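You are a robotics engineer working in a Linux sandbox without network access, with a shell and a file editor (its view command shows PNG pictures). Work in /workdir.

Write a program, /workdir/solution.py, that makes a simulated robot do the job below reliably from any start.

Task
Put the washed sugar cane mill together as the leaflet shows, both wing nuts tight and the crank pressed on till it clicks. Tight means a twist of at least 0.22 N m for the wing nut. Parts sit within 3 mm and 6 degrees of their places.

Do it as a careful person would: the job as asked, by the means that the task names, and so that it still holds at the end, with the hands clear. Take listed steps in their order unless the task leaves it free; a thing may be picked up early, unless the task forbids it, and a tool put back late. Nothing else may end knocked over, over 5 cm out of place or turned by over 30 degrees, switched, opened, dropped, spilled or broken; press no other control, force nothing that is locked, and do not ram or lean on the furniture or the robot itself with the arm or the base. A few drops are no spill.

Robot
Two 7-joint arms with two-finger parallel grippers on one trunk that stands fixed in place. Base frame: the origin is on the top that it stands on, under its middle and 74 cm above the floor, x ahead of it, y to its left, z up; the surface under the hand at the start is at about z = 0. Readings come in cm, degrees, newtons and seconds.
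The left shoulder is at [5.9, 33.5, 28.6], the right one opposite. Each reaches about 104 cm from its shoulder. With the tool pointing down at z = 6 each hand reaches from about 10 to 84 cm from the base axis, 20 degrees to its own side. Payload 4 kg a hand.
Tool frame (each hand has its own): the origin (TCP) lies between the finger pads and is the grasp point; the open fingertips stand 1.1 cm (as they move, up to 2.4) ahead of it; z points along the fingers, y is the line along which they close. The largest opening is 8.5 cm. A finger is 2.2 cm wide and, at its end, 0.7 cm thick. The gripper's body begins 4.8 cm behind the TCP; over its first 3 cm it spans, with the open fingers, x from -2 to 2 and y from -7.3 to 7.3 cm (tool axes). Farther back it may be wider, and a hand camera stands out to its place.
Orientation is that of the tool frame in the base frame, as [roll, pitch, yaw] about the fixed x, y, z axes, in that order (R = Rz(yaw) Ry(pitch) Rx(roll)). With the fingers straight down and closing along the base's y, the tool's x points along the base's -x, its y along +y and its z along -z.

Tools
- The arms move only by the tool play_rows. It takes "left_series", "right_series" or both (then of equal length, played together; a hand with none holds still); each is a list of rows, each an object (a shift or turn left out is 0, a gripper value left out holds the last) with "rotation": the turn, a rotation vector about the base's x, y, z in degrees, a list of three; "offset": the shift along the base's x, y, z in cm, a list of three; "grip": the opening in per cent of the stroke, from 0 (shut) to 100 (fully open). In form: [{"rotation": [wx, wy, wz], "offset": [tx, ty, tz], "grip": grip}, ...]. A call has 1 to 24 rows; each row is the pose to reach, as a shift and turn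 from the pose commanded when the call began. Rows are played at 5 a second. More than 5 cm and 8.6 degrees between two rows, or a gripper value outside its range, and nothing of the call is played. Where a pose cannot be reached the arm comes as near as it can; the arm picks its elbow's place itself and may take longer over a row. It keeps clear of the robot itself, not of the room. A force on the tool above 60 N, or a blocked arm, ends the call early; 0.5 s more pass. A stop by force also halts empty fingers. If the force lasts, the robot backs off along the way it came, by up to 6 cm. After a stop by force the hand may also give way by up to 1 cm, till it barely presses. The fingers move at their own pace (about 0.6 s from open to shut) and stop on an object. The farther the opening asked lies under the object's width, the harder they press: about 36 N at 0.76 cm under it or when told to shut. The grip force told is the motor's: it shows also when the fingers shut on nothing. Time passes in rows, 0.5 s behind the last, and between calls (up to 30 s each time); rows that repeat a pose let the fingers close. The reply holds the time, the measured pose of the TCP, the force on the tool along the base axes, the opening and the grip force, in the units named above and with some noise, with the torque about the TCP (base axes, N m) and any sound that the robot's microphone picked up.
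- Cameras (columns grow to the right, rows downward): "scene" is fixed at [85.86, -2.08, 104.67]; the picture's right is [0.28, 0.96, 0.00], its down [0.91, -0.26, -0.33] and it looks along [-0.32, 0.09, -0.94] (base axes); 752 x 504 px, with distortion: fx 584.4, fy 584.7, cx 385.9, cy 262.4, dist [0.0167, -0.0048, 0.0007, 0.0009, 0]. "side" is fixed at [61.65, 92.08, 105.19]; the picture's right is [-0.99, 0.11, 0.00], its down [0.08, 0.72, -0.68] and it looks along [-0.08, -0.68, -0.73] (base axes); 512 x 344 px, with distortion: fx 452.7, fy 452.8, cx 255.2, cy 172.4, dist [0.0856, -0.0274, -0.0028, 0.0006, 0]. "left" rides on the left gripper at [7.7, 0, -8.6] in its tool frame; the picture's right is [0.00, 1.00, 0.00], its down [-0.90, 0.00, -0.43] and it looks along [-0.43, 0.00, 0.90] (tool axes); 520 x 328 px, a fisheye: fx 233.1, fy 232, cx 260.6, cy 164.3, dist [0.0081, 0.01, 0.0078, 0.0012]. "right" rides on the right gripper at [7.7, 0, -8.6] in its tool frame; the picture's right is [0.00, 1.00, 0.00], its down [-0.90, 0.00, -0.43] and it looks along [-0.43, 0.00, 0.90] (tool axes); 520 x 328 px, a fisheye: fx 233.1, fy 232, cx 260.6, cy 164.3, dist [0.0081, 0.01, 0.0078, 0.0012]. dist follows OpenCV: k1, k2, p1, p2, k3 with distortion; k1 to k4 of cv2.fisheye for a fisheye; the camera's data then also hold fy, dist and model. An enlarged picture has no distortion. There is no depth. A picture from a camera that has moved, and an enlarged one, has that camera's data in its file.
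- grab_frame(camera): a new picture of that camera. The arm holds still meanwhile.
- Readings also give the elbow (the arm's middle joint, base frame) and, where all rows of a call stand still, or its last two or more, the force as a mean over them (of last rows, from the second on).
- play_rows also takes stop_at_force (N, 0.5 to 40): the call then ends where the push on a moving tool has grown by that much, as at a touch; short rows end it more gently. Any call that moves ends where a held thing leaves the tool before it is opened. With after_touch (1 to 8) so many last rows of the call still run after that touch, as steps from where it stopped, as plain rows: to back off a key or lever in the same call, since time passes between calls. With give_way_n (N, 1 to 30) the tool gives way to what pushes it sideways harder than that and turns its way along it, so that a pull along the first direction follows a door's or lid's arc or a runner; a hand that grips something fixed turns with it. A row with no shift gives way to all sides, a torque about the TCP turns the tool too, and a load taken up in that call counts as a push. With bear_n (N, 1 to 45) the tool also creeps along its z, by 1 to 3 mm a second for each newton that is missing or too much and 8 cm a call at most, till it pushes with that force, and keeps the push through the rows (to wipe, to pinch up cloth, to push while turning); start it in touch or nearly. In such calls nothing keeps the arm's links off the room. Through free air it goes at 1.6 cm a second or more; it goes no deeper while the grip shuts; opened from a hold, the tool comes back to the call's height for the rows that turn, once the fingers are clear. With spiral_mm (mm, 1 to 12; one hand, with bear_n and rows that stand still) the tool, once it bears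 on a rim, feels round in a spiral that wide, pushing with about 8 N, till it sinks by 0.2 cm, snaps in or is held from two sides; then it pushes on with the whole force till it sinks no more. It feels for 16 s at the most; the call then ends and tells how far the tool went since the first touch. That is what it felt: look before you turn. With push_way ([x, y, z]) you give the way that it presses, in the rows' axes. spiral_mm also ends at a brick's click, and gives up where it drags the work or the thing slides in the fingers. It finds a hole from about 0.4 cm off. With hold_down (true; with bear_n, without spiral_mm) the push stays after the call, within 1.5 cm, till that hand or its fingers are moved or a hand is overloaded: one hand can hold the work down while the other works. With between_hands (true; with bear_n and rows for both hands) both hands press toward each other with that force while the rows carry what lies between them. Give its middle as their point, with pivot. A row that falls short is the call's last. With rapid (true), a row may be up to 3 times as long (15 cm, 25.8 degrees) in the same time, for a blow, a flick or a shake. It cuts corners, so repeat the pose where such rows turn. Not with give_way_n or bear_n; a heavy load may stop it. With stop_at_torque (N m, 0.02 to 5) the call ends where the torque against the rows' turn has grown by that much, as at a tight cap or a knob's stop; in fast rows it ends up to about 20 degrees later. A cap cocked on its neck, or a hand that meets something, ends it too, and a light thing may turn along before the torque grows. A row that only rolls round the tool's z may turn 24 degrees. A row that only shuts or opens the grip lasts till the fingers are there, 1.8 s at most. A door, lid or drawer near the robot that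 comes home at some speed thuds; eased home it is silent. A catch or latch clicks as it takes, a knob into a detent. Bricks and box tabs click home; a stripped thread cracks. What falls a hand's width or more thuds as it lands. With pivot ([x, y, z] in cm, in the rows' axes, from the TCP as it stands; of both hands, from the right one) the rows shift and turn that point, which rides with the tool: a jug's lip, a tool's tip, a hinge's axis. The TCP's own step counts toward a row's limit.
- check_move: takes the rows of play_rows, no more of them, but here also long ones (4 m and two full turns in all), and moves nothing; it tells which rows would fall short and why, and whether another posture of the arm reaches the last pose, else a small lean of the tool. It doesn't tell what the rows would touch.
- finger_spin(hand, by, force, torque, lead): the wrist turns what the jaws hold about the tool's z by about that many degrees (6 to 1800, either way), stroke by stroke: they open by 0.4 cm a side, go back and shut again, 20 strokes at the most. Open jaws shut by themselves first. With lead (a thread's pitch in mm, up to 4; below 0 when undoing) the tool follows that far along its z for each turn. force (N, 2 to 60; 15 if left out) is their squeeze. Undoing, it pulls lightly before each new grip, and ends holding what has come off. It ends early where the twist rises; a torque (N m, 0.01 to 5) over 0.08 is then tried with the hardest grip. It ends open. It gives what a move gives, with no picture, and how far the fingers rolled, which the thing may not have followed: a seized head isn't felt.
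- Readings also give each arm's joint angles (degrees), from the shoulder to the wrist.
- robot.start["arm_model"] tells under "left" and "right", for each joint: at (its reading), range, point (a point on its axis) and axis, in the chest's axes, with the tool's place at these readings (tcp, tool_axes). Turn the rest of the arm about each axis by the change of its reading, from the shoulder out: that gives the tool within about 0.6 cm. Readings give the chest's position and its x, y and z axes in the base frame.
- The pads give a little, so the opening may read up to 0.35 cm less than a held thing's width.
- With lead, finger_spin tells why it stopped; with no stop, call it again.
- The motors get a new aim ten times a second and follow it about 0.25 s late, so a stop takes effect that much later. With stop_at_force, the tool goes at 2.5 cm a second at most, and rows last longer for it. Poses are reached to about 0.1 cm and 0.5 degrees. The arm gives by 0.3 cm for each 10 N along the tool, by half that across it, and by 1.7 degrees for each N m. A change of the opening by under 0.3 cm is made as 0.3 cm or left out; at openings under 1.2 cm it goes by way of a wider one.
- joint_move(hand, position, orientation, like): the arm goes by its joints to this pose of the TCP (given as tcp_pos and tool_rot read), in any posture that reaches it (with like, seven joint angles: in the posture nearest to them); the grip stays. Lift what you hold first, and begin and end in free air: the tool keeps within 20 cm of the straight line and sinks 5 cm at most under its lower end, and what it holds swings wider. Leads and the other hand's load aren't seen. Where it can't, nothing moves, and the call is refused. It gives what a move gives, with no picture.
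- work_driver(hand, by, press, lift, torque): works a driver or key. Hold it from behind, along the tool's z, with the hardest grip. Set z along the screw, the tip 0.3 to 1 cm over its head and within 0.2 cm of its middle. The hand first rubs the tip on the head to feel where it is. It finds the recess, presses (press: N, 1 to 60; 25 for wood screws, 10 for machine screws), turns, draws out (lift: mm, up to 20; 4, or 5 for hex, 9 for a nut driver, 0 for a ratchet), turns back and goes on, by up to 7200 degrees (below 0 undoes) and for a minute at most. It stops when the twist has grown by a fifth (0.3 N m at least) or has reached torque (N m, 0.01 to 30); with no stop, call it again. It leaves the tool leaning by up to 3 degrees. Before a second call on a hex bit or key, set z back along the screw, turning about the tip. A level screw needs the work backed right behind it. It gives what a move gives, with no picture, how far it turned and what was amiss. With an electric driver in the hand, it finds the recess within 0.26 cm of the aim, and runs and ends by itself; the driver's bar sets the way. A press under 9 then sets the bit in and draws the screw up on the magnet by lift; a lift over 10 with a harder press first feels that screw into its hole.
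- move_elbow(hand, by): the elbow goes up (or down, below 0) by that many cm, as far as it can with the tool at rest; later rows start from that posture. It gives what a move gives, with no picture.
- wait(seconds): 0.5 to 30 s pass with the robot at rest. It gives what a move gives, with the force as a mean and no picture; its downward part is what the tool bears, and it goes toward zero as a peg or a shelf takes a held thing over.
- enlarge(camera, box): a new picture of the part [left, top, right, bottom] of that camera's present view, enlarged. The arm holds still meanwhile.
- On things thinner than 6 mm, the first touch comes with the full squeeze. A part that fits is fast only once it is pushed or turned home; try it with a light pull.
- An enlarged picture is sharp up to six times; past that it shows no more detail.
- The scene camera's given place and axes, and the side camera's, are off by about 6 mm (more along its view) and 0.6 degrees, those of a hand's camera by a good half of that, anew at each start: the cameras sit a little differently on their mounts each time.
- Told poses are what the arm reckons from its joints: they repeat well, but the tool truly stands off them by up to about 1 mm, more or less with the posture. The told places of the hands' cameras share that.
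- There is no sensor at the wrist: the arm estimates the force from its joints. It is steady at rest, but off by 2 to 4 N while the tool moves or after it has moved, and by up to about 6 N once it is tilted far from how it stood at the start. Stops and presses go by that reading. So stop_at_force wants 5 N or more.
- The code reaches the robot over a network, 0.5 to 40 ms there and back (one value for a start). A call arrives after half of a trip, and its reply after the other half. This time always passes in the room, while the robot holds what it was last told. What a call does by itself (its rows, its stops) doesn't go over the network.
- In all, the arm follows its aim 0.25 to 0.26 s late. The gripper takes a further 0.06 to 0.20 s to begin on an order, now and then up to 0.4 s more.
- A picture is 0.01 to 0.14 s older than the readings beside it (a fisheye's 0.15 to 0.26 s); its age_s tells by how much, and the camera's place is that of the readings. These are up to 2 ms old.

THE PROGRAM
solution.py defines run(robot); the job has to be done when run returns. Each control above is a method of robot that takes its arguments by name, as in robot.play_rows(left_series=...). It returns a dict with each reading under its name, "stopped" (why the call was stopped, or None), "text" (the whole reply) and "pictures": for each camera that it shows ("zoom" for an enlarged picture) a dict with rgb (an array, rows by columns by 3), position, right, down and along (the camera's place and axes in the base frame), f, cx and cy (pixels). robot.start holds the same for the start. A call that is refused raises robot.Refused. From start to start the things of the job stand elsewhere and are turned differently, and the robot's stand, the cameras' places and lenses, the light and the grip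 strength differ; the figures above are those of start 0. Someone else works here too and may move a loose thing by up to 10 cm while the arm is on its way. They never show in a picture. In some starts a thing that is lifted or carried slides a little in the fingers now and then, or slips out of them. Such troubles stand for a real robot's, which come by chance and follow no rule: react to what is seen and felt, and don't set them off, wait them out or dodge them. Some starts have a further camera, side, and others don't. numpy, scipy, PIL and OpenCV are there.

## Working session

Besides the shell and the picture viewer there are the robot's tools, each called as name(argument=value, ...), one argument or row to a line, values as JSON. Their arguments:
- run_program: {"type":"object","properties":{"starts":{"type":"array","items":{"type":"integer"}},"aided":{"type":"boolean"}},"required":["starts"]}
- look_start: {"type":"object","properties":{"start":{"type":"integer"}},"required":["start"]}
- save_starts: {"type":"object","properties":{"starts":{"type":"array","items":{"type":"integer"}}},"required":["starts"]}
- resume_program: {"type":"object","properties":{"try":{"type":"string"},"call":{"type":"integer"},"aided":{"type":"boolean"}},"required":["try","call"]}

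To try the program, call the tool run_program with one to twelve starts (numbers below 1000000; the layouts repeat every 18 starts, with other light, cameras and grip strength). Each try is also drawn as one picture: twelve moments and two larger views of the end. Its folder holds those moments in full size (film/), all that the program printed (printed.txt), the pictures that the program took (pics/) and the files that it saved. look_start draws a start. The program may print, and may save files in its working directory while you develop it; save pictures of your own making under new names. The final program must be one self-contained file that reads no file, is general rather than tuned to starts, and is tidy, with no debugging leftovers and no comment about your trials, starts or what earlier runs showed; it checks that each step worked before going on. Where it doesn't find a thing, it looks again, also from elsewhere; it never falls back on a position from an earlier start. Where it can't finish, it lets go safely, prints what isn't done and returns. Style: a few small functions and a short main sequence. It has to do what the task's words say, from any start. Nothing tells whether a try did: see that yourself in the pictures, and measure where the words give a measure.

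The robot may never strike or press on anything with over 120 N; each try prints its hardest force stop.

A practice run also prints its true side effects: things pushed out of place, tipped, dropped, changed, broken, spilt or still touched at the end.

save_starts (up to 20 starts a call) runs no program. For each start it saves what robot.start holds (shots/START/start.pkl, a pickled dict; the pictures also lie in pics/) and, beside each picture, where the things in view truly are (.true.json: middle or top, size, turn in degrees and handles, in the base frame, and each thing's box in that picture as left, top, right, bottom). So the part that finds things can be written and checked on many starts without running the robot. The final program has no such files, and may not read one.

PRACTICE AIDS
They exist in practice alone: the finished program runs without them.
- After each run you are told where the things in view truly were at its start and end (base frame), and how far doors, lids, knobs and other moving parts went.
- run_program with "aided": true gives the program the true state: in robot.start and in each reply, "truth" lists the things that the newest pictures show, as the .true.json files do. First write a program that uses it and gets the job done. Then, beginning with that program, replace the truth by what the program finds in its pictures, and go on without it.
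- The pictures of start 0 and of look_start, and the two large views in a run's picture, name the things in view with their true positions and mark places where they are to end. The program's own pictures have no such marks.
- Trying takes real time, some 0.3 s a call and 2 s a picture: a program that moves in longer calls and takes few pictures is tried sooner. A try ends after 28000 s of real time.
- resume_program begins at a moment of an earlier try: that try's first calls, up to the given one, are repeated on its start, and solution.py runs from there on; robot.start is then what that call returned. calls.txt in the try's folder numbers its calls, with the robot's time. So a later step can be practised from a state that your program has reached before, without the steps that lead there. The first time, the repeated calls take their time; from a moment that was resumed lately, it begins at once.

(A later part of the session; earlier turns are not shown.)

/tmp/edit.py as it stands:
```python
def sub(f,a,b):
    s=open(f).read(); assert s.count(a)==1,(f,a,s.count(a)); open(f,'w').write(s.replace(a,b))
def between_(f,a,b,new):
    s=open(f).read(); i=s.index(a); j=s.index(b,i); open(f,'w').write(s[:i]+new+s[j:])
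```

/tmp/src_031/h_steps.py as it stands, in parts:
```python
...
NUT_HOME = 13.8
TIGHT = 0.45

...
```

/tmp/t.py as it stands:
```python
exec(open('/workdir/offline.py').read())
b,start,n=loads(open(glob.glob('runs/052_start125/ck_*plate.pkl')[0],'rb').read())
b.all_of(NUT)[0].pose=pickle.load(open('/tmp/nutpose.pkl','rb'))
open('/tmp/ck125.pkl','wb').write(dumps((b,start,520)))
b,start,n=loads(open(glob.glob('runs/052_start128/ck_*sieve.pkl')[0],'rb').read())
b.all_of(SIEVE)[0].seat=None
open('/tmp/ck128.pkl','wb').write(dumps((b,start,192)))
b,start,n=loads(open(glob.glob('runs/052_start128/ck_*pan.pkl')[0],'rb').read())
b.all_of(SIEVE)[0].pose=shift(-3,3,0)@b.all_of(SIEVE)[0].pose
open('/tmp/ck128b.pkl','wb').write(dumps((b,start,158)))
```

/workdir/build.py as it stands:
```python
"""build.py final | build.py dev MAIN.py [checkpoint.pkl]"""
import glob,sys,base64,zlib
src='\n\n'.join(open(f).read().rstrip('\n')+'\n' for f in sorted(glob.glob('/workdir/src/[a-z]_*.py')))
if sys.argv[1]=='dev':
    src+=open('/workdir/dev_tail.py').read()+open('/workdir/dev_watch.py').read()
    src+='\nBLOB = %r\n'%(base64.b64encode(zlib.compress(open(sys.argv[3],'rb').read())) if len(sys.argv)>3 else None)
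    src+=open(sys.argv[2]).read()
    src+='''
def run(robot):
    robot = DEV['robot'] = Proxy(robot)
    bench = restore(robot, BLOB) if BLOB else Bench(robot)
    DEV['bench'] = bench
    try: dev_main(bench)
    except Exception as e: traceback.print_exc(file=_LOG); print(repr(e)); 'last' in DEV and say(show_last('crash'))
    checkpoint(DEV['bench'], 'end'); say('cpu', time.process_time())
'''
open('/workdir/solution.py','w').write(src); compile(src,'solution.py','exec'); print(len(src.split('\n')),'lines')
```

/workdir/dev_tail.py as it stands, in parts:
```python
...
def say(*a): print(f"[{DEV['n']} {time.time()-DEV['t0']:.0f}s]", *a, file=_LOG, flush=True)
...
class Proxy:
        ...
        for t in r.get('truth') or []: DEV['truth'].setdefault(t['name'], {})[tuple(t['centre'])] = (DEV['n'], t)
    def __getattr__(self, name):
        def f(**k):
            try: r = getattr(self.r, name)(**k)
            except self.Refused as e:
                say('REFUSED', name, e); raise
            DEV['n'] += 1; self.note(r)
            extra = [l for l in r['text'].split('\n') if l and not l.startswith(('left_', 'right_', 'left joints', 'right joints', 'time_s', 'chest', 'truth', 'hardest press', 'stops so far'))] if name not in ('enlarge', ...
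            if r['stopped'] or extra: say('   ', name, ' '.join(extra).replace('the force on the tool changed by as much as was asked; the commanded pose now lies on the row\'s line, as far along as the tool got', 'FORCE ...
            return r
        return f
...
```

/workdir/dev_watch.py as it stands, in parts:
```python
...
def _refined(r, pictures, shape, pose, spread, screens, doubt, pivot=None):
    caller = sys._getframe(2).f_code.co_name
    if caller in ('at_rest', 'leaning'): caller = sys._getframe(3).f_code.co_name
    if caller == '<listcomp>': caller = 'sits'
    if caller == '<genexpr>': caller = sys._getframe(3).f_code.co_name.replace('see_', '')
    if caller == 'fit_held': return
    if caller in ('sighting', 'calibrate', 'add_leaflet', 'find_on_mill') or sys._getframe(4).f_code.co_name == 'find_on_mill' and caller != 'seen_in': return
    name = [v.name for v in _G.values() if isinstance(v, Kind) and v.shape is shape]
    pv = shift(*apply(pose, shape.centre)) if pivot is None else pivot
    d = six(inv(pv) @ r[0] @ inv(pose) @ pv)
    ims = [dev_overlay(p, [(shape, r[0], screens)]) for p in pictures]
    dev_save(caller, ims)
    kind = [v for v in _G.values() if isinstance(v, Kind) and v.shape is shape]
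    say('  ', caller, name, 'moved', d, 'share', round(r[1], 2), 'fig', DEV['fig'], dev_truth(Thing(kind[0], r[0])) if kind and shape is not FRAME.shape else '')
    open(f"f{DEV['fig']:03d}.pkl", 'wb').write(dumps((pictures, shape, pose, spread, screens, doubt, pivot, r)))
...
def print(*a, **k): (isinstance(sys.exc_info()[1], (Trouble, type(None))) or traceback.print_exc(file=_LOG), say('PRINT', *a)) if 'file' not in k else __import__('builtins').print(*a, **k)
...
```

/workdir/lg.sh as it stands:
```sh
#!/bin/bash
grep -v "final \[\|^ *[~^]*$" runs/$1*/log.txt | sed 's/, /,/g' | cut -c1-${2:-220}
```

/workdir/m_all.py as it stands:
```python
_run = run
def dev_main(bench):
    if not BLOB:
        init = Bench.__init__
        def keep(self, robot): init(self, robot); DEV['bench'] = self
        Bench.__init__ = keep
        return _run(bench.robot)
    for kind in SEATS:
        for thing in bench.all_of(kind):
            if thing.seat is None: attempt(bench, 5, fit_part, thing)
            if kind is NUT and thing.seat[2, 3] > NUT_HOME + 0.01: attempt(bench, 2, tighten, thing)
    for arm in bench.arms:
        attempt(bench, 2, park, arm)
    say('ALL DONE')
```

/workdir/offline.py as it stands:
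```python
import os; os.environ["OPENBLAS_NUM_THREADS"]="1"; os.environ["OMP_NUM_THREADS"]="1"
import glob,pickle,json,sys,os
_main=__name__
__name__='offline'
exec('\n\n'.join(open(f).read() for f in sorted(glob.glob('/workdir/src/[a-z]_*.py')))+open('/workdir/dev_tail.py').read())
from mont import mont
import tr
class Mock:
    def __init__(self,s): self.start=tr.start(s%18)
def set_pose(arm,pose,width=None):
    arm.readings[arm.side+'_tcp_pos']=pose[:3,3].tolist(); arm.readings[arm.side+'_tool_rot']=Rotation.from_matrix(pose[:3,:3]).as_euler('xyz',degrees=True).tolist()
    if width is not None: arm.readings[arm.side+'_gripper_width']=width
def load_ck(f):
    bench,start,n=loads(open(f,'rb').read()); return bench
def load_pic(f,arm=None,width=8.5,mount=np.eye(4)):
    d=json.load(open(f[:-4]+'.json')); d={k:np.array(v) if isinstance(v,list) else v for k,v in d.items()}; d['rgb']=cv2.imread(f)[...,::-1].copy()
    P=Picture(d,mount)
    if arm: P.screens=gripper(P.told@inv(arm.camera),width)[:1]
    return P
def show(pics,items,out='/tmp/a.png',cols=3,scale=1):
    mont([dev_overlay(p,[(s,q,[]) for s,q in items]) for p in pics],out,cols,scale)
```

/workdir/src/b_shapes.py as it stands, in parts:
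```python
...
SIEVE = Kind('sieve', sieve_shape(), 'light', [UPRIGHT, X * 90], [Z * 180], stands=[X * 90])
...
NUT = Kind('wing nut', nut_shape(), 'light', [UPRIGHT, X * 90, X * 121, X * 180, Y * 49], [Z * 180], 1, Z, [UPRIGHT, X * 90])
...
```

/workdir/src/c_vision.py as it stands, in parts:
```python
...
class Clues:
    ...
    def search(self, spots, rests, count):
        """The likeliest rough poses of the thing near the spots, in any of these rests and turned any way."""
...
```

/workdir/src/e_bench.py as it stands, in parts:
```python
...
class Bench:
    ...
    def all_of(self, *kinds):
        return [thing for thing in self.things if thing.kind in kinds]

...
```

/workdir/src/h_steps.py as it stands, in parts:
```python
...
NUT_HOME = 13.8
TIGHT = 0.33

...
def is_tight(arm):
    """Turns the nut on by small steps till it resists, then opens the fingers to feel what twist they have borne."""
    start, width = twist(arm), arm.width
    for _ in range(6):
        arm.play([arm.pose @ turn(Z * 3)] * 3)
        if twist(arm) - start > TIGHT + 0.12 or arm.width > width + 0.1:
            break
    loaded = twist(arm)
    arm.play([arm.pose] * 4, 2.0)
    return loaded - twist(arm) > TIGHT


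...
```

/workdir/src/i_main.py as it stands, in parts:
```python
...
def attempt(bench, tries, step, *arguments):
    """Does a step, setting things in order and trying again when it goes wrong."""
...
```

resume_program(
  try="052_start125",
  call=520,
  aided=true,
)

```text
start 125: the program crashed; ended at 801 s after 0 calls; force stops 0; side effects: none; picture: runs/053_start125/film.png
truly, at the start (base frame, cm): blue mill frame middle [49.1, -1.3, 7.6], turned 126.0 degrees; juice pan middle [77.4, -31.1, 1.8], turned 146.0 degrees; sieve plate middle [67.2, -13.4, 2.9], turned 135.0 degrees; grooved lower roller middle [26.0, 15.6, 2.8], turned -127.0 degrees; fluted drive roller middle [20.4, 10.4, 2.8], turned -126.0 degrees; brass bearing block middle [68.7, -27.4, 2.4], turned -155.0 degrees; brass bearing block middle [52.0, -13.2, 0.9], turned 175.0 degrees; blue top plate middle [55.2, -25.7, 1.6], turned -103.0 degrees; wing nut middle [24.9, 25.4, 1.6], turned 86.0 degrees; wing nut middle [30.5, 31.5, 1.6], turned 7.0 degrees; mill crank middle [35.4, 23.1, 2.1], turned -126.0 degrees; cane mill leaflet middle [27.7, -27.7, 13.3], turned 143.0 degrees; long dark parts board middle [27.3, 19.0, 0.8], turned 144.0 degrees
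truly, at the end (base frame, cm): blue mill frame middle [49.1, -1.3, 7.6], turned 126.0 degrees; juice pan middle [49.4, -1.1, 2.5], turned 126.0 degrees; sieve plate middle [52.2, 0.9, 3.9], turned -54.0 degrees; grooved lower roller middle [46.1, -3.5, 6.4], turned -144.0 degrees; fluted drive roller middle [45.2, -2.4, 10.6], turned -144.0 degrees; brass bearing block middle [43.0, 0.8, 8.5], turned -54.0 degrees; brass bearing block middle [49.1, -7.7, 8.5], turned -54.0 degrees; blue top plate middle [46.0, -3.5, 12.6], turned -54.0 degrees; wing nut middle [24.9, 25.2, 1.5], turned 86.0 degrees; wing nut middle [50.2, -20.3, 1.4], turned -24.0 degrees; mill crank middle [35.4, 23.1, 2.1], turned -126.0 degrees; wide dark parts board middle [65.8, -22.6, 0.9], turned 135.0 degrees; cane mill leaflet middle [27.7, -27.7, 13.3], turned 143.0 degrees
truly, parts that move: brown carton left bottom flap turns from 90 (shut) to 0 (open) degrees: 0 at the start, 0 to 0 on the way, 0 at the end; brown carton left wall turns from 90 (shut) to 0 (open) degrees: 2 at the start, 2 to 2 on the way, 2 at the end; brown carton left top flap turns from 90 (shut) to 0 (open) degrees: 0 at the start, 0 to 0 on the way, 0 at the end
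Traceback (most recent call last):
  File "solution.py", line 2131, in run
    checkpoint(DEV['bench'], 'end'); say('cpu', time.process_time())
    ~~~~~~~~~~^^^^^^^^^^^^^^^^^^^^^
  File "solution.py", line 1984, in checkpoint
    open(f"ck_{DEV['n']:04d}_{tag}.pkl", 'wb').write(dumps((bench, {k: v for k, v in bench.robot.start.items()}, DEV['n'])))
                                                                                     ^^^^^^^^^^^^^^^^^
AttributeError: 'NoneType' object has no attribute 'start'
```

```bash
cd /workdir; sed -i "1a DEV['robot']=object.__new__(Proxy)" /tmp/t.py; sed -i "s/^    def __getattr__(self, name):\$/    def __getattr__(self, name):\n        if name.startswith('__'): raise AttributeError(name)/" dev_tail.py; python3 /tmp/t.py; cp /tmp/t.py mk_ck.py; python3 build.py dev m_all.py /tmp/ck125.pkl
```

```text
2133 lines
```

resume_program(
  try="052_start125",
  call=520,
  aided=true,
)

```text
start 125: the program ran to its end; ended at 1499 s after 402 calls; force stops 0; side effects: none; picture: runs/054_start125/film.png
truly, at the start (base frame, cm): blue mill frame middle [49.1, -1.3, 7.6], turned 126.0 degrees; juice pan middle [77.4, -31.1, 1.8], turned 146.0 degrees; sieve plate middle [67.2, -13.4, 2.9], turned 135.0 degrees; grooved lower roller middle [26.0, 15.6, 2.8], turned -127.0 degrees; fluted drive roller middle [20.4, 10.4, 2.8], turned -126.0 degrees; brass bearing block middle [68.7, -27.4, 2.4], turned -155.0 degrees; brass bearing block middle [52.0, -13.2, 0.9], turned 175.0 degrees; blue top plate middle [55.2, -25.7, 1.6], turned -103.0 degrees; wing nut middle [24.9, 25.4, 1.6], turned 86.0 degrees; wing nut middle [30.5, 31.5, 1.6], turned 7.0 degrees; mill crank middle [35.4, 23.1, 2.1],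 turned -126.0 degrees; cane mill leaflet middle [27.7, -27.7, 13.3], turned 143.0 degrees; long dark parts board middle [27.3, 19.0, 0.8], turned 144.0 degrees
truly, at the end (base frame, cm): blue mill frame middle [49.1, -1.3, 7.6], turned 126.0 degrees; juice pan middle [49.4, -1.2, 2.5], turned 127.0 degrees; sieve plate middle [52.2, 0.9, 3.9], turned -54.0 degrees; grooved lower roller middle [46.2, -3.6, 6.4], turned -143.0 degrees; fluted drive roller middle [45.4, -2.5, 10.6], turned 36.0 degrees; brass bearing block middle [43.0, 0.7, 8.5], turned -54.0 degrees; brass bearing block middle [49.2, -7.7, 8.5], turned -54.0 degrees; blue top plate middle [46.1, -3.6, 12.6], turned -53.0 degrees; wing nut middle [47.6, -8.9, 14.9], turned 101.0 degrees; wing nut middle [44.5, 1.8, 14.9], turned -173.0 degrees; mill crank middle [39.5, 6.1, 6.8], turned 36.0 degrees
truly, parts that move: brown carton left bottom flap turns from 90 (shut) to 0 (open) degrees: 0 at the start, 0 to 0 on the way, 0 at the end; brown carton left wall turns from 90 (shut) to 0 (open) degrees: 2 at the start, 2 to 2 on the way, 2 at the end; brown carton left top flap turns from 90 (shut) to 0 (open) degrees: 0 at the start, 0 to 0 on the way, 0 at the end
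```

```bash
cd /workdir; ./lg.sh 054_start125 200 | grep -a -v -E "genexpr|move_elbow" | head -50; python3 build.py dev m_all.py /tmp/ck128.pkl
```

```text
[525 3s] sighting wing nut 1 (1.03,0.29) err [-0.51,-0.63,0.71] yaw 50.2/-24.0 tilt 49.0/134 (call 525)
[530 14s] sighting wing nut 2 (1.09,0.65) err [0.01,-0.03,0.08] yaw -24.6/-24.0 tilt 133.2/134 (call 530)
[530 42s] plan wing nut right grip 12 final False pick [16.0,42.0,104.0,-0.0,34.0,40.0] put [73.0,179.0,0.0,140.0,133.0,-106.0] [0.0,0.0,-1000.0]
[535 54s]    grasp ['wing nut'] moved [-0.04,0.01,-0.08,-0.2,0.5,-0.2] share 0.75 fig 4 err [-0.04,-0.02,-0.05] yaw -24.6/-24.0 tilt 134.1/134 (call 535)
[538 56s]    shut to 1.92 [1.9,1.8,3.3]
[539 57s] taken wing nut width 1.92 force 43.3 [1.5,0.7,-0.4] in hand [0.0,-0.0,-0.0,-0.0,0.0,0.0]
[543 62s] let go at [-30.99,2.65,3.16,-82.1,137.7,-68.5] z 3.18 force [2.5,0.6,9.8]
[550 67s] sighting wing nut 1 (2.31,0.64) err [-0.06,-0.03,0.01] yaw 165.0/-15.0 tilt 90.5/90 (call 550)
[555 78s] sighting wing nut 2 (1.96,0.52) err [-0.02,0.01,0.12] yaw 163.6/-15.0 tilt 88.1/90 (call 555)
[555 79s] plan wing nut right grip 99 final True pick [4.0,54.0,73.0,2.0,52.0,-70.0] put [-22.0,77.0,53.0,53.0,89.0,-137.0] [64.9,-29.6,1.18]
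[561 86s]    grasp ['wing nut'] moved [-0.01,-0.04,-0.06,2.1,0.3,-0.4] share 0.66 fig 8 err [0.01,0.0,0.03] yaw 164.2/-15.0 tilt 89.1/90 (call 561)
[564 89s]    shut to 3.51 [1.1,0.8,6.3]
[567 92s] PRINT fit_part: the wing nut has left the fingers
[573 96s] sighting wing nut 1 (2.43,0.75) err [0.04,-0.09,0.01] yaw -17.3/163.0 tilt 0.4/0 (call 573)
[573 97s] plan wing nut right grip 0 final True pick [1.0,53.0,74.0,-0.0,53.0,19.0] put [42.0,35.0,82.0,-0.0,63.0,-4.0] [44.54,1.85,14.42]
[581 102s]    grasp ['wing nut'] moved [-0.02,0.02,-0.05,0.1,-0.4,-0.3] share 0.64 fig 12 err [-0.01,-0.03,0.1] yaw -17.7/163.0 tilt 1.4/0 (call 581)
[584 104s]    shut to 0.39 [1.4,0.3,0.9]
[586 106s]    held wing nut moved [-0.0,-0.0,0.0] [0.1,0.03,0.0] fig 13 toolerr [-0.0,-0.0,-0.04] bias 0.0 err [-0.09,-0.04,0.04] yaw -17.7/163.0 tilt 1.5/0 (call 584)
[587 107s] taken wing nut width 0.39 force 39.0 [0.3,1.3,0.9] in hand [0.1,0.03,0.0,-0.0,-0.0,0.0]
[591 112s]    see_frame ['frame'] moved [-0.04,-0.02,0.01,0.0,0.0,-0.1] share 0.8 fig 14 
[591 113s]    held wing nut moved [-0.0,-2.5,-0.0] [-0.05,-0.02,0.08] fig 15 toolerr [-0.07,0.04,0.13] bias 0.0 err [-0.02,-0.08,-0.13] yaw 45.9/-134.0 tilt 2.6/1 (call 591)
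[594 115s]    see_frame ['frame'] moved [0.01,0.01,0.0,0.0,0.0,0.0] share 0.79 fig 16 
[594 115s]    held wing nut moved [0.0,-0.0,-0.0] [-0.0,-0.01,0.0] fig 17 toolerr [-0.1,0.05,0.08] bias 0.0 err [-0.03,-0.0,-0.09] yaw 45.4/-134.0 tilt 0.1/1 (call 592)
[596 116s] let go at [5.15,1.91,14.3,0.2,-0.3,-80.1] z 14.3 force [-2.4,-1.2,3.4]
[600 119s]    seen_in ['wing nut'] moved [-0.04,-0.07,-0.19,-0.6,0.3,0.1] share 0.8 fig 18 err [-0.04,-0.12,-0.17] yaw 45.6/-134.0 tilt 0.7/0 (call 600)
[600 119s] CHECKPOINT nut
[605 121s]    grasp ['wing nut'] moved [-0.02,-0.02,-0.05,-0.1,0.1,0.0] share 0.77 fig 21 err [-0.04,-0.13,-0.13] yaw 45.4/-134.0 tilt 0.5/0 (call 605)
[608 123s]    shut to 0.39 [1.6,-1.8,1.1]
[692 263s]     play_rows stopped in row 15 (right hand): the torque grew by the amount asked; the commanded pose is now the measured one
[692 263s] stopped [5.23,1.89,13.94,0.1,-0.2,-102.0] F [-0.4,1.9,0.8] T [-0.35,-0.06,-0.19] w 0.39 roll 18.0 elbow 1.6 1110.6
[692 263s]       twist -0.19 w 0.39 grip 39.2
[693 264s]       twist 0.17 w 0.39 grip 39.4
[694 265s]       twist 0.27 w 0.39 grip 39.2
[694 265s]       twist 0.27 w 0.39 grip 39.2
[695 266s]       twist 0.06 w 2.01 grip 0.0
[695 266s] tight False [5.22,1.89,13.94,0.1,-0.1,-107.6] F [1.7,-0.3,1.4] T [0.0,0.16,0.06] w 2.01 roll 24.0 elbow 1.9 1114.3
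[697 269s]     play_rows stopped in row 6 (right hand): the torque grew by the amount asked; the commanded pose is now the measured one
[697 269s] stopped [5.22,1.87,13.93,0.1,-0.2,-118.8] F [1.4,-0.3,3.0] T [0.02,-0.03,-0.16] w 0.39 roll 35.0 elbow 2.6 1117.0
[697 269s]       twist -0.16 w 0.39 grip 39.5
[698 271s]       twist 0.32 w 0.45 grip 39.3
[698 271s]       twist 0.32 w 0.45 grip 39.3
[699 272s]       twist -0.05 w 2.01 grip 0.0
[699 272s] tight True [5.23,1.87,13.93,0.1,-0.2,-121.2] F [3.1,0.8,2.9] T [-0.21,0.38,-0.05] w 2.01 roll 38.0 elbow 2.7 1119.6
[699 272s] let go at [5.23,1.87,13.93,0.1,-0.2,-121.2] z 13.93 force [3.1,0.8,2.9]
[703 274s]    seen_in ['wing nut'] moved [-0.03,-0.03,-0.06,-0.1,-0.9,1.9] share 0.76 fig 22 err [-0.02,-0.08,-0.04] yaw 6.3/-174.0 tilt 0.9/0 (call 703)
[703 274s]    seen_in ['wing nut'] moved [-0.02,-0.03,-0.05,-0.2,-1.0,-7.9] share 0.77 fig 23 err [-0.02,-0.08,-0.03] yaw 6.5/-174.0 tilt 1.0/0 (call 703)
[703 274s]    seen_in ['wing nut'] moved [-0.05,0.04,-0.17,-4.5,1.1,-7.6] share 0.25 fig 24 err [-0.04,-0.02,-0.15] yaw 16.7/-174.0 tilt 4.7/0 (call 703)
[703 274s]    seen_in ['wing nut'] moved [-0.05,-0.03,-0.11,0.2,0.4,-1.1] share 0.33 fig 25 err [-0.05,-0.09,-0.09] yaw 33.3/-174.0 tilt 0.5/0 (call 703)
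[703 274s]    seen_in ['wing nut'] moved [-0.05,-0.03,-0.11,0.5,0.5,-0.5] share 0.28 fig 26 err [-0.05,-0.08,-0.09] yaw 43.9/-174.0 tilt 0.7/0 (call 703)
[703 274s]    seen_in ['wing nut'] moved [-0.04,-0.03,-0.08,0.5,0.1,0.7] share 0.27 fig 27 err [-0.03,-0.08,-0.06] yaw 55.1/-174.0 tilt 0.5/0 (call 703)
2133 lines
```

```bash
cd /workdir; python3 - <<'E'
exec(open('/tmp/edit.py').read())
f='/workdir/src/h_steps.py'
sub(f,'TIGHT = 0.33','TIGHT = 0.4')
sub(f,'> TIGHT + 0.12 or arm.width > width + 0.1:','> TIGHT + 0.18 or arm.width > width + 0.15:')
sub('/workdir/dev_watch.py',"    if caller == 'fit_held': return\n","    if caller == 'fit_held' or caller == 'seen_in' and shape is NUT.shape and r[1] < 0.45: return\n")
E
cat > m_one.py <<'E'
def dev_main(bench):
    attempt(bench, 5, fit_part, bench.all_of(SIEVE)[0])
    say('ALL DONE')
E
python3 build.py dev m_one.py /tmp/ck128.pkl
```

```text
2122 lines
```

resume_program(
  try="052_start128",
  call=192,
  aided=true,
)

```text
start 128: the program ran to its end; ended at 510 s after 171 calls; force stops 0; side effects: none; picture: runs/055_start128/film.png
truly, at the start (base frame, cm): blue mill frame middle [46.6, -2.5, 7.6], turned 128.0 degrees; juice pan middle [73.1, -34.9, 1.8], turned -59.0 degrees; sieve plate middle [67.2, -13.4, 2.9], turned 135.0 degrees; grooved lower roller middle [24.7, 17.3, 2.8], turned -135.0 degrees; fluted drive roller middle [18.5, 12.9, 2.8], turned -134.0 degrees; brass bearing block middle [71.3, -21.6, 2.4], turned 9.0 degrees; brass bearing block middle [56.8, -9.1, 1.6], turned -159.0 degrees; blue top plate middle [59.2, -28.5, 2.0], turned 91.0 degrees; wing nut middle [25.7, 29.9, 1.6], turned -60.0 degrees; wing nut middle [23.7, 37.7, 0.8], turned 111.0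 degrees; mill crank middle [35.1, 23.3, 2.1], turned -134.0 degrees; long dark parts board middle [26.4, 20.5, 0.8], turned 136.0 degrees
truly, at the end (base frame, cm): blue mill frame middle [46.6, -2.5, 7.6], turned 128.0 degrees; juice pan middle [46.7, -2.4, 2.5], turned 129.0 degrees; sieve plate middle [49.4, -0.2, 3.9], turned -51.0 degrees; grooved lower roller middle [24.7, 17.3, 2.8], turned -135.0 degrees; fluted drive roller middle [18.5, 12.9, 2.8], turned -134.0 degrees; brass bearing block middle [71.3, -21.6, 2.4], turned 9.0 degrees; brass bearing block middle [52.4, -13.4, 1.6], turned -155.0 degrees; blue top plate middle [59.2, -28.5, 2.0], turned 91.0 degrees; wing nut middle [25.7, 29.9, 1.6], turned -60.0 degrees; wing nut middle [23.7, 37.7, 0.8], turned 111.0 degrees; mill crank middle [35.1, 23.3, 2.1], turned -134.0 degrees; wide dark parts board middle [65.8, -22.6, 0.9], turned 135.0 degrees; long dark parts board middle [26.4, 20.5, 0.8], turned 136.0 degrees; cane mill leaflet middle [23.2, -23.1, 13.3], turned 129.0 degrees
```

```bash
cd /workdir; ./lg.sh 055_start128 200 | grep -a -v -E "genexpr|move_elbow" | head -50; python3 build.py dev m_one.py /tmp/ck128b.pkl
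```

```text
[198 121s]    seen_in ['sieve'] moved [0.13,-0.58,0.34,-2.6,-3.6,-6.3] share 0.77 fig 1 err [-0.02,-0.53,-0.48] yaw 122.8/129.0 tilt 4.5/15 (call 198)
[198 121s] PRINT NOT SITTING sieve
[203 130s] PRINT on mill sieve True False err [-0.05,-0.11,-0.1] yaw 129.1/129.0 tilt 14.9/15 (call 203)
[203 130s] plan sieve right grip 0 final True pick [46.0,47.0,82.0,-18.0,54.0,-72.0] put [37.0,46.0,83.0,-0.0,51.0,88.0] [49.54,-0.15,1.78]
[210 138s]    grasp ['sieve'] moved [-0.06,-0.06,0.0,-0.0,0.0,0.2] share 0.5 fig 5 err [-0.12,-0.18,-0.11] yaw 129.4/129.0 tilt 14.9/15 (call 210)
[213 140s]    shut to 0.26 [-0.7,1.5,1.4]
[215 141s]    held sieve moved [0.0,-0.0,0.0] [0.13,0.02,-0.03] fig 6 toolerr [0.09,0.15,0.23] bias 0.07 err [-0.04,-0.2,-0.15] yaw 129.6/129.0 tilt 15.0/15 (call 212)
[216 142s]     play_rows stopped in row 5 (right hand): the held thing left the tool; the commanded pose is now the measured one
[216 142s] PRINT fit_part: the sieve has left the fingers
[221 146s]    seen_in ['sieve'] moved [-0.24,0.01,0.56,-2.2,0.4,-3.7] share 0.44 fig 7 err [-0.1,0.16,-0.26] yaw 125.4/129.0 tilt 2.2/13 (call 221)
[221 146s] PRINT NOT SITTING sieve
[226 155s] PRINT on mill sieve True False err [0.13,0.08,0.16] yaw 127.9/129.0 tilt 11.4/15 (call 215)
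[226 155s] plan sieve right grip 0 final True pick [44.0,46.0,82.0,-14.0,54.0,-76.0] put [37.0,46.0,83.0,-0.0,51.0,88.0] [49.54,-0.15,1.78]
[233 163s]    grasp ['sieve'] moved [-0.1,-0.02,-0.0,-0.0,0.0,0.4] share 0.71 fig 11 err [0.03,0.05,0.15] yaw 128.5/129.0 tilt 11.4/15 (call 215)
[236 165s]    shut to 0.26 [0.0,1.3,1.8]
[238 166s]    held sieve moved [0.0,0.0,0.0] [0.06,0.01,-0.01] fig 12 toolerr [-0.11,0.08,-0.2] bias 0.04 err [0.04,0.04,0.12] yaw 128.6/129.0 tilt 11.4/15 (call 215)
[239 168s] taken sieve width 0.26 force 37.1 [-1.1,0.8,0.5] in hand [0.06,0.01,-0.01,0.0,0.0,0.0]
[245 175s]    see_frame ['frame'] moved [-0.0,-0.11,-0.03,-0.1,-0.0,-0.2] share 0.88 fig 13 
[245 175s]    held sieve moved [0.0,-0.0,-0.0] [0.0,-0.01,0.0] fig 14 toolerr [-0.26,0.1,-0.21] bias 0.04 err [-0.04,-0.06,-0.09] yaw -50.8/59.0 tilt 0.2/8 (call 240)
[246 177s] SLIDE sieve [0.22,-0.03,-0.05] down in tool [-0.0,-0.0,1.0] at [50.0,-0.0,10.0] -52.0 2 line_up
[248 179s]    see_frame ['frame'] moved [-0.1,0.08,-0.03,-0.0,0.0,0.1] share 0.78 fig 15 
[248 179s]    held sieve moved [0.0,0.0,0.0] [0.0,0.0,0.0] fig 16 toolerr [-0.35,0.1,-0.18] bias 0.04 err [-0.3,0.21,0.18] yaw -51.2/-52.0 tilt 0.1/2 (call 248)
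[251 181s]    see_frame ['frame'] moved [0.04,0.01,-0.02,-0.0,0.0,0.0] share 0.8 fig 17 
[251 182s]    held sieve moved [0.0,-0.0,-0.0] [-0.0,0.0,-0.0] fig 18 toolerr [-0.27,0.11,-0.17] bias 0.04 err [-0.25,0.14,0.17] yaw -51.2/-52.0 tilt 0.1/2 (call 251)
[253 184s]     play_rows stopped in row 6 (right hand): FORCE
[253 184s] let go at [0.04,-3.73,2.09,-0.1,-0.1,-179.6] z 2.07 force [-0.8,1.9,1.0]
[261 188s]    seen_in ['sieve'] moved [0.4,-0.48,-0.25,2.1,-1.4,-0.3] share 0.74 fig 19 err [0.19,-0.3,-0.27] yaw 128.8/-51.0 tilt 2.5/0 (call 261)
[261 188s] PRINT NOT SITTING sieve
[266 197s] PRINT on mill sieve True False err [0.27,-0.17,0.13] yaw 129.8/-51.0 tilt 1.9/2 (call 253)
[266 198s] plan sieve right grip 0 final True pick [38.0,46.0,82.0,-2.0,52.0,89.0] put [37.0,46.0,84.0,-0.0,51.0,88.0] [49.48,-0.22,1.77]
[271 204s]    grasp ['sieve'] moved [-0.12,-0.11,-0.0,-0.0,0.0,0.3] share 0.56 fig 23 err [0.14,-0.28,0.12] yaw 130.1/-51.0 tilt 1.9/2 (call 253)
[274 206s]    shut to 0.26 [0.5,1.7,2.7]
[276 207s]    held sieve moved [-0.0,-0.0,0.1] [-0.04,0.02,-0.0] fig 24 toolerr [0.26,0.11,-0.17] bias 0.02 err [0.12,-0.28,0.08] yaw -49.9/-51.0 tilt 1.8/2 (call 253)
[277 209s] taken sieve width 0.26 force 36.6 [-0.7,0.5,0.1] in hand [-0.04,0.02,-0.0,-0.0,-0.0,0.1]
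[281 212s]    see_frame ['frame'] moved [0.06,-0.07,-0.04,-0.1,-0.1,-0.1] share 0.84 fig 25 
[281 212s]    held sieve moved [0.0,-2.1,-0.0] [-0.37,-0.01,0.21] fig 26 toolerr [-0.04,0.09,0.06] bias 0.02 err [-0.09,-0.03,-0.06] yaw -50.8/-51.0 tilt 1.8/2 (call 281)
[284 216s]    see_frame ['frame'] moved [-0.09,0.09,0.0,-0.0,-0.0,0.1] share 0.73 fig 27 
[284 216s]    held sieve moved [0.0,0.0,0.0] [-0.0,0.01,0.0] fig 28 toolerr [-0.07,0.09,0.09] bias 0.02 err [-0.11,-0.0,-0.09] yaw -51.1/-51.0 tilt 0.3/0 (call 284)
[287 218s]    see_frame ['frame'] moved [-0.01,-0.01,0.01,0.0,-0.0,0.1] share 0.73 fig 29 
[287 218s]    held sieve moved [0.0,0.0,-0.0] [-0.0,0.0,0.0] fig 30 toolerr [-0.0,0.05,0.04] bias 0.02 err [-0.04,-0.03,-0.04] yaw -51.0/-51.0 tilt 0.2/0 (call 287)
[289 220s] let go at [0.09,-3.76,1.74,-0.4,0.5,179.9] z 1.75 force [0.0,0.8,3.0]
[297 225s]    seen_in ['sieve'] moved [0.3,-0.43,-0.28,2.0,-0.3,-0.6] share 0.7 fig 31 err [0.05,-0.23,-0.27] yaw 128.6/-50.0 tilt 2.0/0 (call 276)
[297 225s] PRINT NOT SITTING sieve
[302 234s] PRINT on mill sieve True False err [0.04,-0.03,-0.11] yaw 129.3/-51.0 tilt 1.7/0 (call 302)
[302 234s] plan sieve right grip 1 final True pick [38.0,45.0,86.0,-1.0,48.0,89.0] put [37.0,46.0,84.0,0.0,51.0,88.0] [49.45,-0.21,1.81]
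[307 240s]    grasp ['sieve'] moved [-0.05,0.07,-0.0,-0.0,0.0,-0.1] share 0.72 fig 35 err [0.01,0.04,-0.1] yaw 129.2/-51.0 tilt 1.7/0 (call 307)
[310 242s]    shut to 0.26 [-2.0,1.2,2.0]
[312 243s]    held sieve moved [0.0,-0.0,-0.0] [-0.01,0.01,-0.0] fig 36 toolerr [-0.03,0.06,0.12] bias -0.0 err [-0.04,-0.02,-0.12] yaw 129.3/-51.0 tilt 2.0/1 (call 312)
[313 245s] taken sieve width 0.26 force 37.0 [-2.3,2.8,-0.7] in hand [-0.01,0.01,-0.0,0.0,-0.0,-0.0]
[317 248s]    see_frame ['frame'] moved [0.09,-0.09,-0.02,-0.2,-0.0,-0.3] share 0.87 fig 37 
2122 lines
```

resume_program(
  try="052_start128",
  call=158,
  aided=true,
)

```text
start 128: the program ran to its end; ended at 456 s after 123 calls; force stops 0; side effects: none; picture: runs/056_start128/film.png
truly, at the start (base frame, cm): blue mill frame middle [46.6, -2.5, 7.6], turned 128.0 degrees; juice pan middle [73.1, -34.9, 1.8], turned -59.0 degrees; sieve plate middle [67.2, -13.4, 2.9], turned 135.0 degrees; grooved lower roller middle [24.7, 17.3, 2.8], turned -135.0 degrees; fluted drive roller middle [18.5, 12.9, 2.8], turned -134.0 degrees; brass bearing block middle [71.3, -21.6, 2.4], turned 9.0 degrees; brass bearing block middle [56.8, -9.1, 1.6], turned -159.0 degrees; blue top plate middle [59.2, -28.5, 2.0], turned 91.0 degrees; wing nut middle [25.7, 29.9, 1.6], turned -60.0 degrees; wing nut middle [23.7, 37.7, 0.8], turned 111.0 degrees; mill crank middle [35.1, 23.3, 2.1], turned -134.0 degrees; long dark parts board middle [26.4, 20.5, 0.8], turned 136.0 degrees
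truly, at the end (base frame, cm): blue mill frame middle [46.6, -2.5, 7.6], turned 128.0 degrees; juice pan middle [46.8, -2.2, 2.5], turned 128.0 degrees; sieve plate middle [49.6, 0.0, 3.9], turned -52.0 degrees; grooved lower roller middle [24.7, 17.3, 2.8], turned -135.0 degrees; fluted drive roller middle [18.5, 12.9, 2.8], turned -134.0 degrees; brass bearing block middle [71.3, -21.6, 2.4], turned 9.0 degrees; brass bearing block middle [52.4, -13.4, 1.6], turned -155.0 degrees; blue top plate middle [59.2, -28.5, 2.0], turned 91.0 degrees; wing nut middle [25.7, 29.9, 1.6], turned -60.0 degrees; wing nut middle [23.7, 37.7, 0.8], turned 111.0 degrees; mill crank middle [35.1, 23.3, 2.1], turned -134.0 degrees; wide dark parts board middle [65.8, -22.6, 0.9], turned 135.0 degrees; long dark parts board middle [26.4, 20.5, 0.8], turned 136.0 degrees; cane mill leaflet middle [23.2, -23.1, 13.3], turned 129.0 degrees
```

```bash
cd /workdir; ./lg.sh 056_start128 200 | grep -a -v -E "genexpr|move_elbow" | head -50
```

```text
[163 114s] sighting sieve 1 (1.85,0.58) err [0.74,-0.58,0.1] yaw 135.2/133.0 tilt 0.0/12 (call 163)
[168 123s] sighting sieve 2 (1.44,0.28) err [-0.07,0.22,0.1] yaw 135.2/133.0 tilt 0.0/12 (call 168)
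[168 124s] plan sieve right grip 0 final True pick [25.0,54.0,67.0,0.0,59.0,70.0] put [37.0,46.0,83.0,-0.0,51.0,88.0] [49.55,-0.2,1.82]
[173 129s]    grasp ['sieve'] moved [0.03,0.03,-0.0,0.0,-0.0,1.0] share 0.44 fig 4 err [-0.05,0.24,0.1] yaw 136.7/133.0 tilt 0.0/12 (call 173)
[176 132s]    shut to 0.26 [-0.7,0.8,1.8]
[178 133s]    held sieve moved [0.0,0.0,-0.0] [0.05,-0.0,0.0] fig 5 toolerr [-0.06,-0.0,-0.07] bias 0.03 err [-0.08,0.07,0.07] yaw -43.5/136.0 tilt 0.0/12 (call 178)
[179 134s] taken sieve width 0.26 force 36.8 [-0.3,0.3,-0.3] in hand [0.05,-0.0,0.0,0.0,0.0,-0.0]
[183 138s]    see_frame ['frame'] moved [0.05,-0.09,-0.03,-0.1,-0.1,-0.2] share 0.86 fig 6 
[183 138s]    held sieve moved [0.0,0.0,0.0] [0.0,0.01,0.0] fig 7 toolerr [-0.1,0.04,-0.05] bias 0.03 err [0.0,0.05,0.05] yaw -51.0/129.0 tilt 0.2/12 (call 181)
[186 141s]    see_frame ['frame'] moved [-0.06,0.11,-0.02,-0.0,0.0,0.3] share 0.78 fig 8 
[186 142s]    held sieve moved [0.1,-0.0,-0.0] [-0.0,0.01,-0.0] fig 9 toolerr [-0.11,0.02,-0.05] bias 0.03 err [-0.09,0.07,0.05] yaw -50.7/129.0 tilt 0.4/12 (call 186)
[188 144s]     play_rows stopped in row 5 (right hand): FORCE
[190 145s]     play_rows stopped in row 3 (right hand): FORCE
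[192 161s]     play_rows the right tool went since the first touch: [-0.46,0.14,-0.22]
[193 162s] PRINT fit_part: the sieve does not go in
[199 169s] let go at [-13.06,-8.46,0.77,0.3,-0.3,-172.4] z 0.75 force [-1.6,0.0,3.0]
[206 174s] sighting sieve 1 (2.28,0.62) err [-0.3,0.35,-0.7] yaw 136.8/136.0 tilt 0.0/12 (call 206)
[211 183s] sighting sieve 2 (2.33,0.79) err [0.06,-0.03,-0.01] yaw -42.8/136.0 tilt 167.2/12 (call 211)
[211 192s] plan sieve right grip 12 final False pick [30.0,56.0,69.0,-13.0,55.0,81.0] put [103.0,178.0,0.0,-94.0,178.0,164.0] [0.0,0.0,-1000.0]
[217 200s]    grasp ['sieve'] moved [-0.05,0.02,-0.0,0.0,-0.0,0.0] share 0.52 fig 13 err [0.01,-0.01,-0.01] yaw -42.7/136.0 tilt 167.2/12 (call 217)
[220 202s]    shut to 0.26 [-0.1,2.0,1.3]
[221 203s] taken sieve width 0.26 force 36.4 [0.0,1.3,0.0] in hand [0.0,-0.0,-0.0,0.0,0.0,-0.0]
[226 209s]     play_rows stopped in row 3 (right hand): FORCE
[226 209s] let go at [-19.51,-1.4,7.13,134.7,115.9,-1.2] z 7.12 force [-2.0,1.2,2.3]
[233 214s] sighting sieve 1 (2.8,0.93) err [0.05,0.09,-0.06] yaw 14.3/-166.0 tilt 90.0/90 (call 233)
[233 219s] plan sieve right grip 11 final True pick [16.0,53.0,79.0,0.0,49.0,-89.0] put [-7.0,36.0,82.0,42.0,73.0,66.0] [58.0,-20.0,22.0]
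[240 226s]    grasp ['sieve'] moved [-0.0,-0.01,-0.01,0.0,-0.0,-0.0] share 0.93 fig 17 err [0.04,0.07,-0.07] yaw 14.3/-166.0 tilt 90.0/90 (call 240)
[243 228s]    shut to 7.42 [-0.6,1.6,4.3]
[244 229s] taken sieve width 7.42 force 18.9 [0.2,1.9,-0.7] in hand [-0.0,-0.0,0.0,0.0,-0.0,0.0]
[245 231s] SLIDE sieve [0.2,0.0,-0.1] down in tool [-0.0,0.3,1.0] at [59.0,-19.0,11.0] 114.0 91 travel
[246 233s] SLIDE sieve [0.01,-0.24,-0.01] down in tool [0.5,0.2,0.8] at [58.0,-19.0,20.0] 27.0 61 travel
[248 235s] SLIDE sieve [-0.08,-0.05,0.19] down in tool [0.6,-0.0,0.8] at [58.0,-19.0,24.0] -1.0 53 travel
[253 242s]    shut to 0.33 [0.2,3.4,1.3]
[255 243s] PRINT handed over at [58.0,-20.0,22.0] 0.26 [0.1,0.0,0.6]
[263 251s]    see_frame ['frame'] moved [0.04,-0.01,-0.01,-0.1,0.1,-0.7] share 0.84 fig 18 
[263 251s]    held sieve moved [-0.0,0.1,-0.0] [0.0,-0.01,0.35] fig 19 toolerr [-0.18,-0.01,0.16] bias 0.0 err [-0.11,0.14,-0.16] yaw -51.0/-51.0 tilt 0.2/0 (call 263)
[266 255s]    see_frame ['frame'] moved [0.01,0.02,-0.0,-0.0,0.0,-0.2] share 0.8 fig 20 
[266 256s]    held sieve moved [0.0,0.0,-0.0] [-0.0,0.01,0.0] fig 21 toolerr [-0.16,-0.06,0.13] bias 0.0 err [-0.06,0.06,0.07] yaw -51.0/129.0 tilt 0.2/12 (call 187)
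[268 257s]     play_rows stopped in row 4 (left hand): FORCE
[270 258s]     play_rows stopped in row 2 (left hand): FORCE
[272 264s]     play_rows the left tool went since the first touch: [-0.22,0.45,-1.81] stopped in row 3 (left hand): it sank and bears again,or is held from two sides; the commanded pose is now the mea
[272 264s] let go at [0.38,-3.83,1.61,0.5,0.3,179.9] z 1.61 force [-0.5,-0.9,-0.9]
[281 272s]    seen_in ['sieve'] moved [-0.05,0.14,0.1,-1.0,0.1,0.6] share 0.83 fig 22 err [-0.02,-0.09,0.1] yaw 128.9/-52.0 tilt 1.0/0 (call 281)
[281 272s] PRINT on mill sieve True True err [0.03,-0.23,-0.0] yaw 128.3/-52.0 tilt 0.0/0 (call 281)
[281 272s] CHECKPOINT sieve
[281 272s] ALL DONE
[281 272s] CHECKPOINT end
[281 272s] cpu 37.547167064
```

```bash
cd /workdir; cat > /tmp/t.py <<'E'
import glob,re,collections,ast,numpy as np
R=collections.defaultdict(list)
for f in sorted(glob.glob('runs/03[4-9]*/log.txt')+glob.glob('runs/0[45]*/log.txt')):
    L=open(f,errors='ignore').read().split('\n')
    for k,l in enumerate(L[:-1]):
        m=re.search(r'\] sightings (.*?) (\[\(.*?\)\]) err (\[.*?\]) yaw (\S+)/(\S+) tilt (\S+)/(\S+)',l)
        if m and ('] plan ' in L[k+1] or 'no hand has' in L[k+1]):
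            me,sh=ast.literal_eval(m[2])[0]; e=np.linalg.norm(ast.literal_eval(m[3]))
            R[m[1]].append((me,sh,round(e,2),m[6],m[7],f[5:-8],l.split()[0]))
for k,v in R.items():
    print(k,len(v)); 
    for r in sorted(v,key=lambda r:r[1])[:5]: print('     ',r)
    print('   bad',[r for r in v if r[2]>0.55])
E
python3 /tmp/t.py | cut -c1-700
```

```text
juice pan 47
      (2.25, 0.54, np.float64(0.21), '5.3', '7', '052_start128', '[88')
      (2.43, 0.6, np.float64(0.43), '2.0', '5', '037_start69', '[73')
      (2.42, 0.61, np.float64(0.34), '1.8', '7', '037_start71', '[71')
      (2.49, 0.62, np.float64(0.33), '1.6', '7', '037_start71', '[101')
      (2.5, 0.63, np.float64(0.43), '2.6', '7', '037_start71', '[86')
   bad []
sieve 73
      (1.96, 0.63, np.float64(0.84), '9.9', '0', '052_start125', '[140')
      (2.56, 0.68, np.float64(0.04), '0.0', '0', '037_start69', '[107')
      (2.27, 0.72, np.float64(0.05), '81.6', '82', '041_start83', '[187')
      (2.6, 0.74, np.float64(0.05), '90.0', '90', '040_start83', '[314')
      (2.58, 0.74, np.float64(0.09), '90.0', '90', '040_start83', '[336')
   bad [(1.96, 0.63, np.float64(0.84), '9.9', '0', '052_start125', '[140'), (2.61, 0.86, np.float64(0.8), '0.0', '12', '052_start128', '[147'), (2.65, 0.8, np.float64(0.84), '0.0', '12', '052_start128', '[163')]
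lower roller 46
      (1.46, 0.35, np.float64(0.18), '1.6', '90', '051_start124', '[154')
      (1.57, 0.36, np.float64(0.39), '0.6', '90', '034_start63', '[266')
      (1.63, 0.37, np.float64(0.08), '1.1', '90', '051_start122', '[177')
      (1.68, 0.38, np.float64(0.12), '4.5', '90', '051_start127', '[168')
      (1.56, 0.41, np.float64(0.09), '6.9', '90', '051_start131', '[164')
   bad [(1.49, 0.47, np.float64(27.35), '0.9', '86', '034_start54', '[241'), (1.44, 0.47, np.float64(27.29), '2.0', '86', '034_start54', '[252'), (1.44, 0.48, np.float64(27.26), '5.9', '86', '034_start54', '[262'), (1.97, 0.58, np.float64(1.29), '3.5', '90', '040_start78', '[176'), (1.77, 0.52, np.float64(0.93), '178.7', '90', '049_start121', '[175')]
bearing block 120
      (1.56, 0.3, np.float64(0.26), '0.2', '0', '051_start128', '[527')
      (1.77, 0.32, np.float64(0.33), '0.0', '0', '051_start128', '[302')
      (1.78, 0.33, np.float64(0.29), '0.1', '0', '051_start128', '[471')
      (1.9, 0.36, np.float64(0.19), '0.1', '0', '051_start128', '[350')
      (1.76, 0.41, np.float64(0.08), '170.3', '0', '051_start128', '[398')
   bad []
drive roller 47
      (1.83, 0.4, np.float64(0.17), '5.5', '90', '037_start68', '[239')
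      (1.57, 0.41, np.float64(1.47), '1.2', '90', '034_start55', '[418')
      (1.84, 0.42, np.float64(0.16), '1.3', '90', '034_start59', '[316')
      (1.89, 0.44, np.float64(0.14), '12.4', '90', '051_start131', '[268')
      (2.0, 0.44, np.float64(0.18), '6.7', '90', '052_start133', '[287')
   bad [(1.57, 0.41, np.float64(1.47), '1.2', '90', '034_start55', '[418')]
top plate 60
      (1.55, 0.45, np.float64(0.68), '72.8', '90', '042_start75', '[364')
      (1.76, 0.46, np.float64(1.59), '0.2', '21', '034_start55', '[500')
      (2.31, 0.55, np.float64(0.38), '1.0', '4', '034_start59', '[387')
      (1.88, 0.66, np.float64(0.75), '90.3', '90', '042_start75', '[344')
      (2.69, 0.71, np.float64(0.89), '1.2', '172', '046_start75', '[522')
   bad [(1.76, 0.46, np.float64(1.59), '0.2', '21', '034_start55', '[500'), (1.88, 0.66, np.float64(0.75), '90.3', '90', '042_start75', '[344'), (1.55, 0.45, np.float64(0.68), '72.8', '90', '042_start75', '[364'), (2.69, 0.71, np.float64(0.89), '1.2', '172', '046_start75', '[522'), (2.74, 0.83, np.float64(1.47), '7.8', '172', '046_start75', '[565'), (2.68, 0.79, np.float64(1.52), '7.5', '172', '046_start75', '[605'), (2.74, 0.83, np.float64(1.46), '7.4', '172', '046_start75', '[645')]
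wing nut 287
      (2.01, 0.47, np.float64(0.11), '90.3', '90', '034_start63', '[715')
      (1.92, 0.51, np.float64(0.08), '120.4', '114', '034_start59', '[468')
      (2.37, 0.58, np.float64(0.05), '92.6', '90', '034_start63', '[836')
      (2.36, 0.58, np.float64(0.07), '90.1', '90', '037_start72', '[320')
      (2.39, 0.59, np.float64(0.09), '91.8', '89', '037_start68', '[304')
   bad []
crank 50
      (1.46, 0.31, np.float64(0.26), '90.0', '124', '034_start55', '[855')
      (1.46, 0.36, np.float64(0.64), '80.4', '110', '034_start55', '[845')
      (2.47, 0.59, np.float64(0.09), '90.3', '99', '034_start55', '[822')
      (2.37, 0.63, np.float64(0.11), '89.8', '101', '034_start58', '[549')
      (2.76, 0.74, np.float64(0.09), '89.7', '90', '034_start55', '[799')
   bad [(1.46, 0.36, np.float64(0.64), '80.4', '110', '034_start55', '[845')]
```

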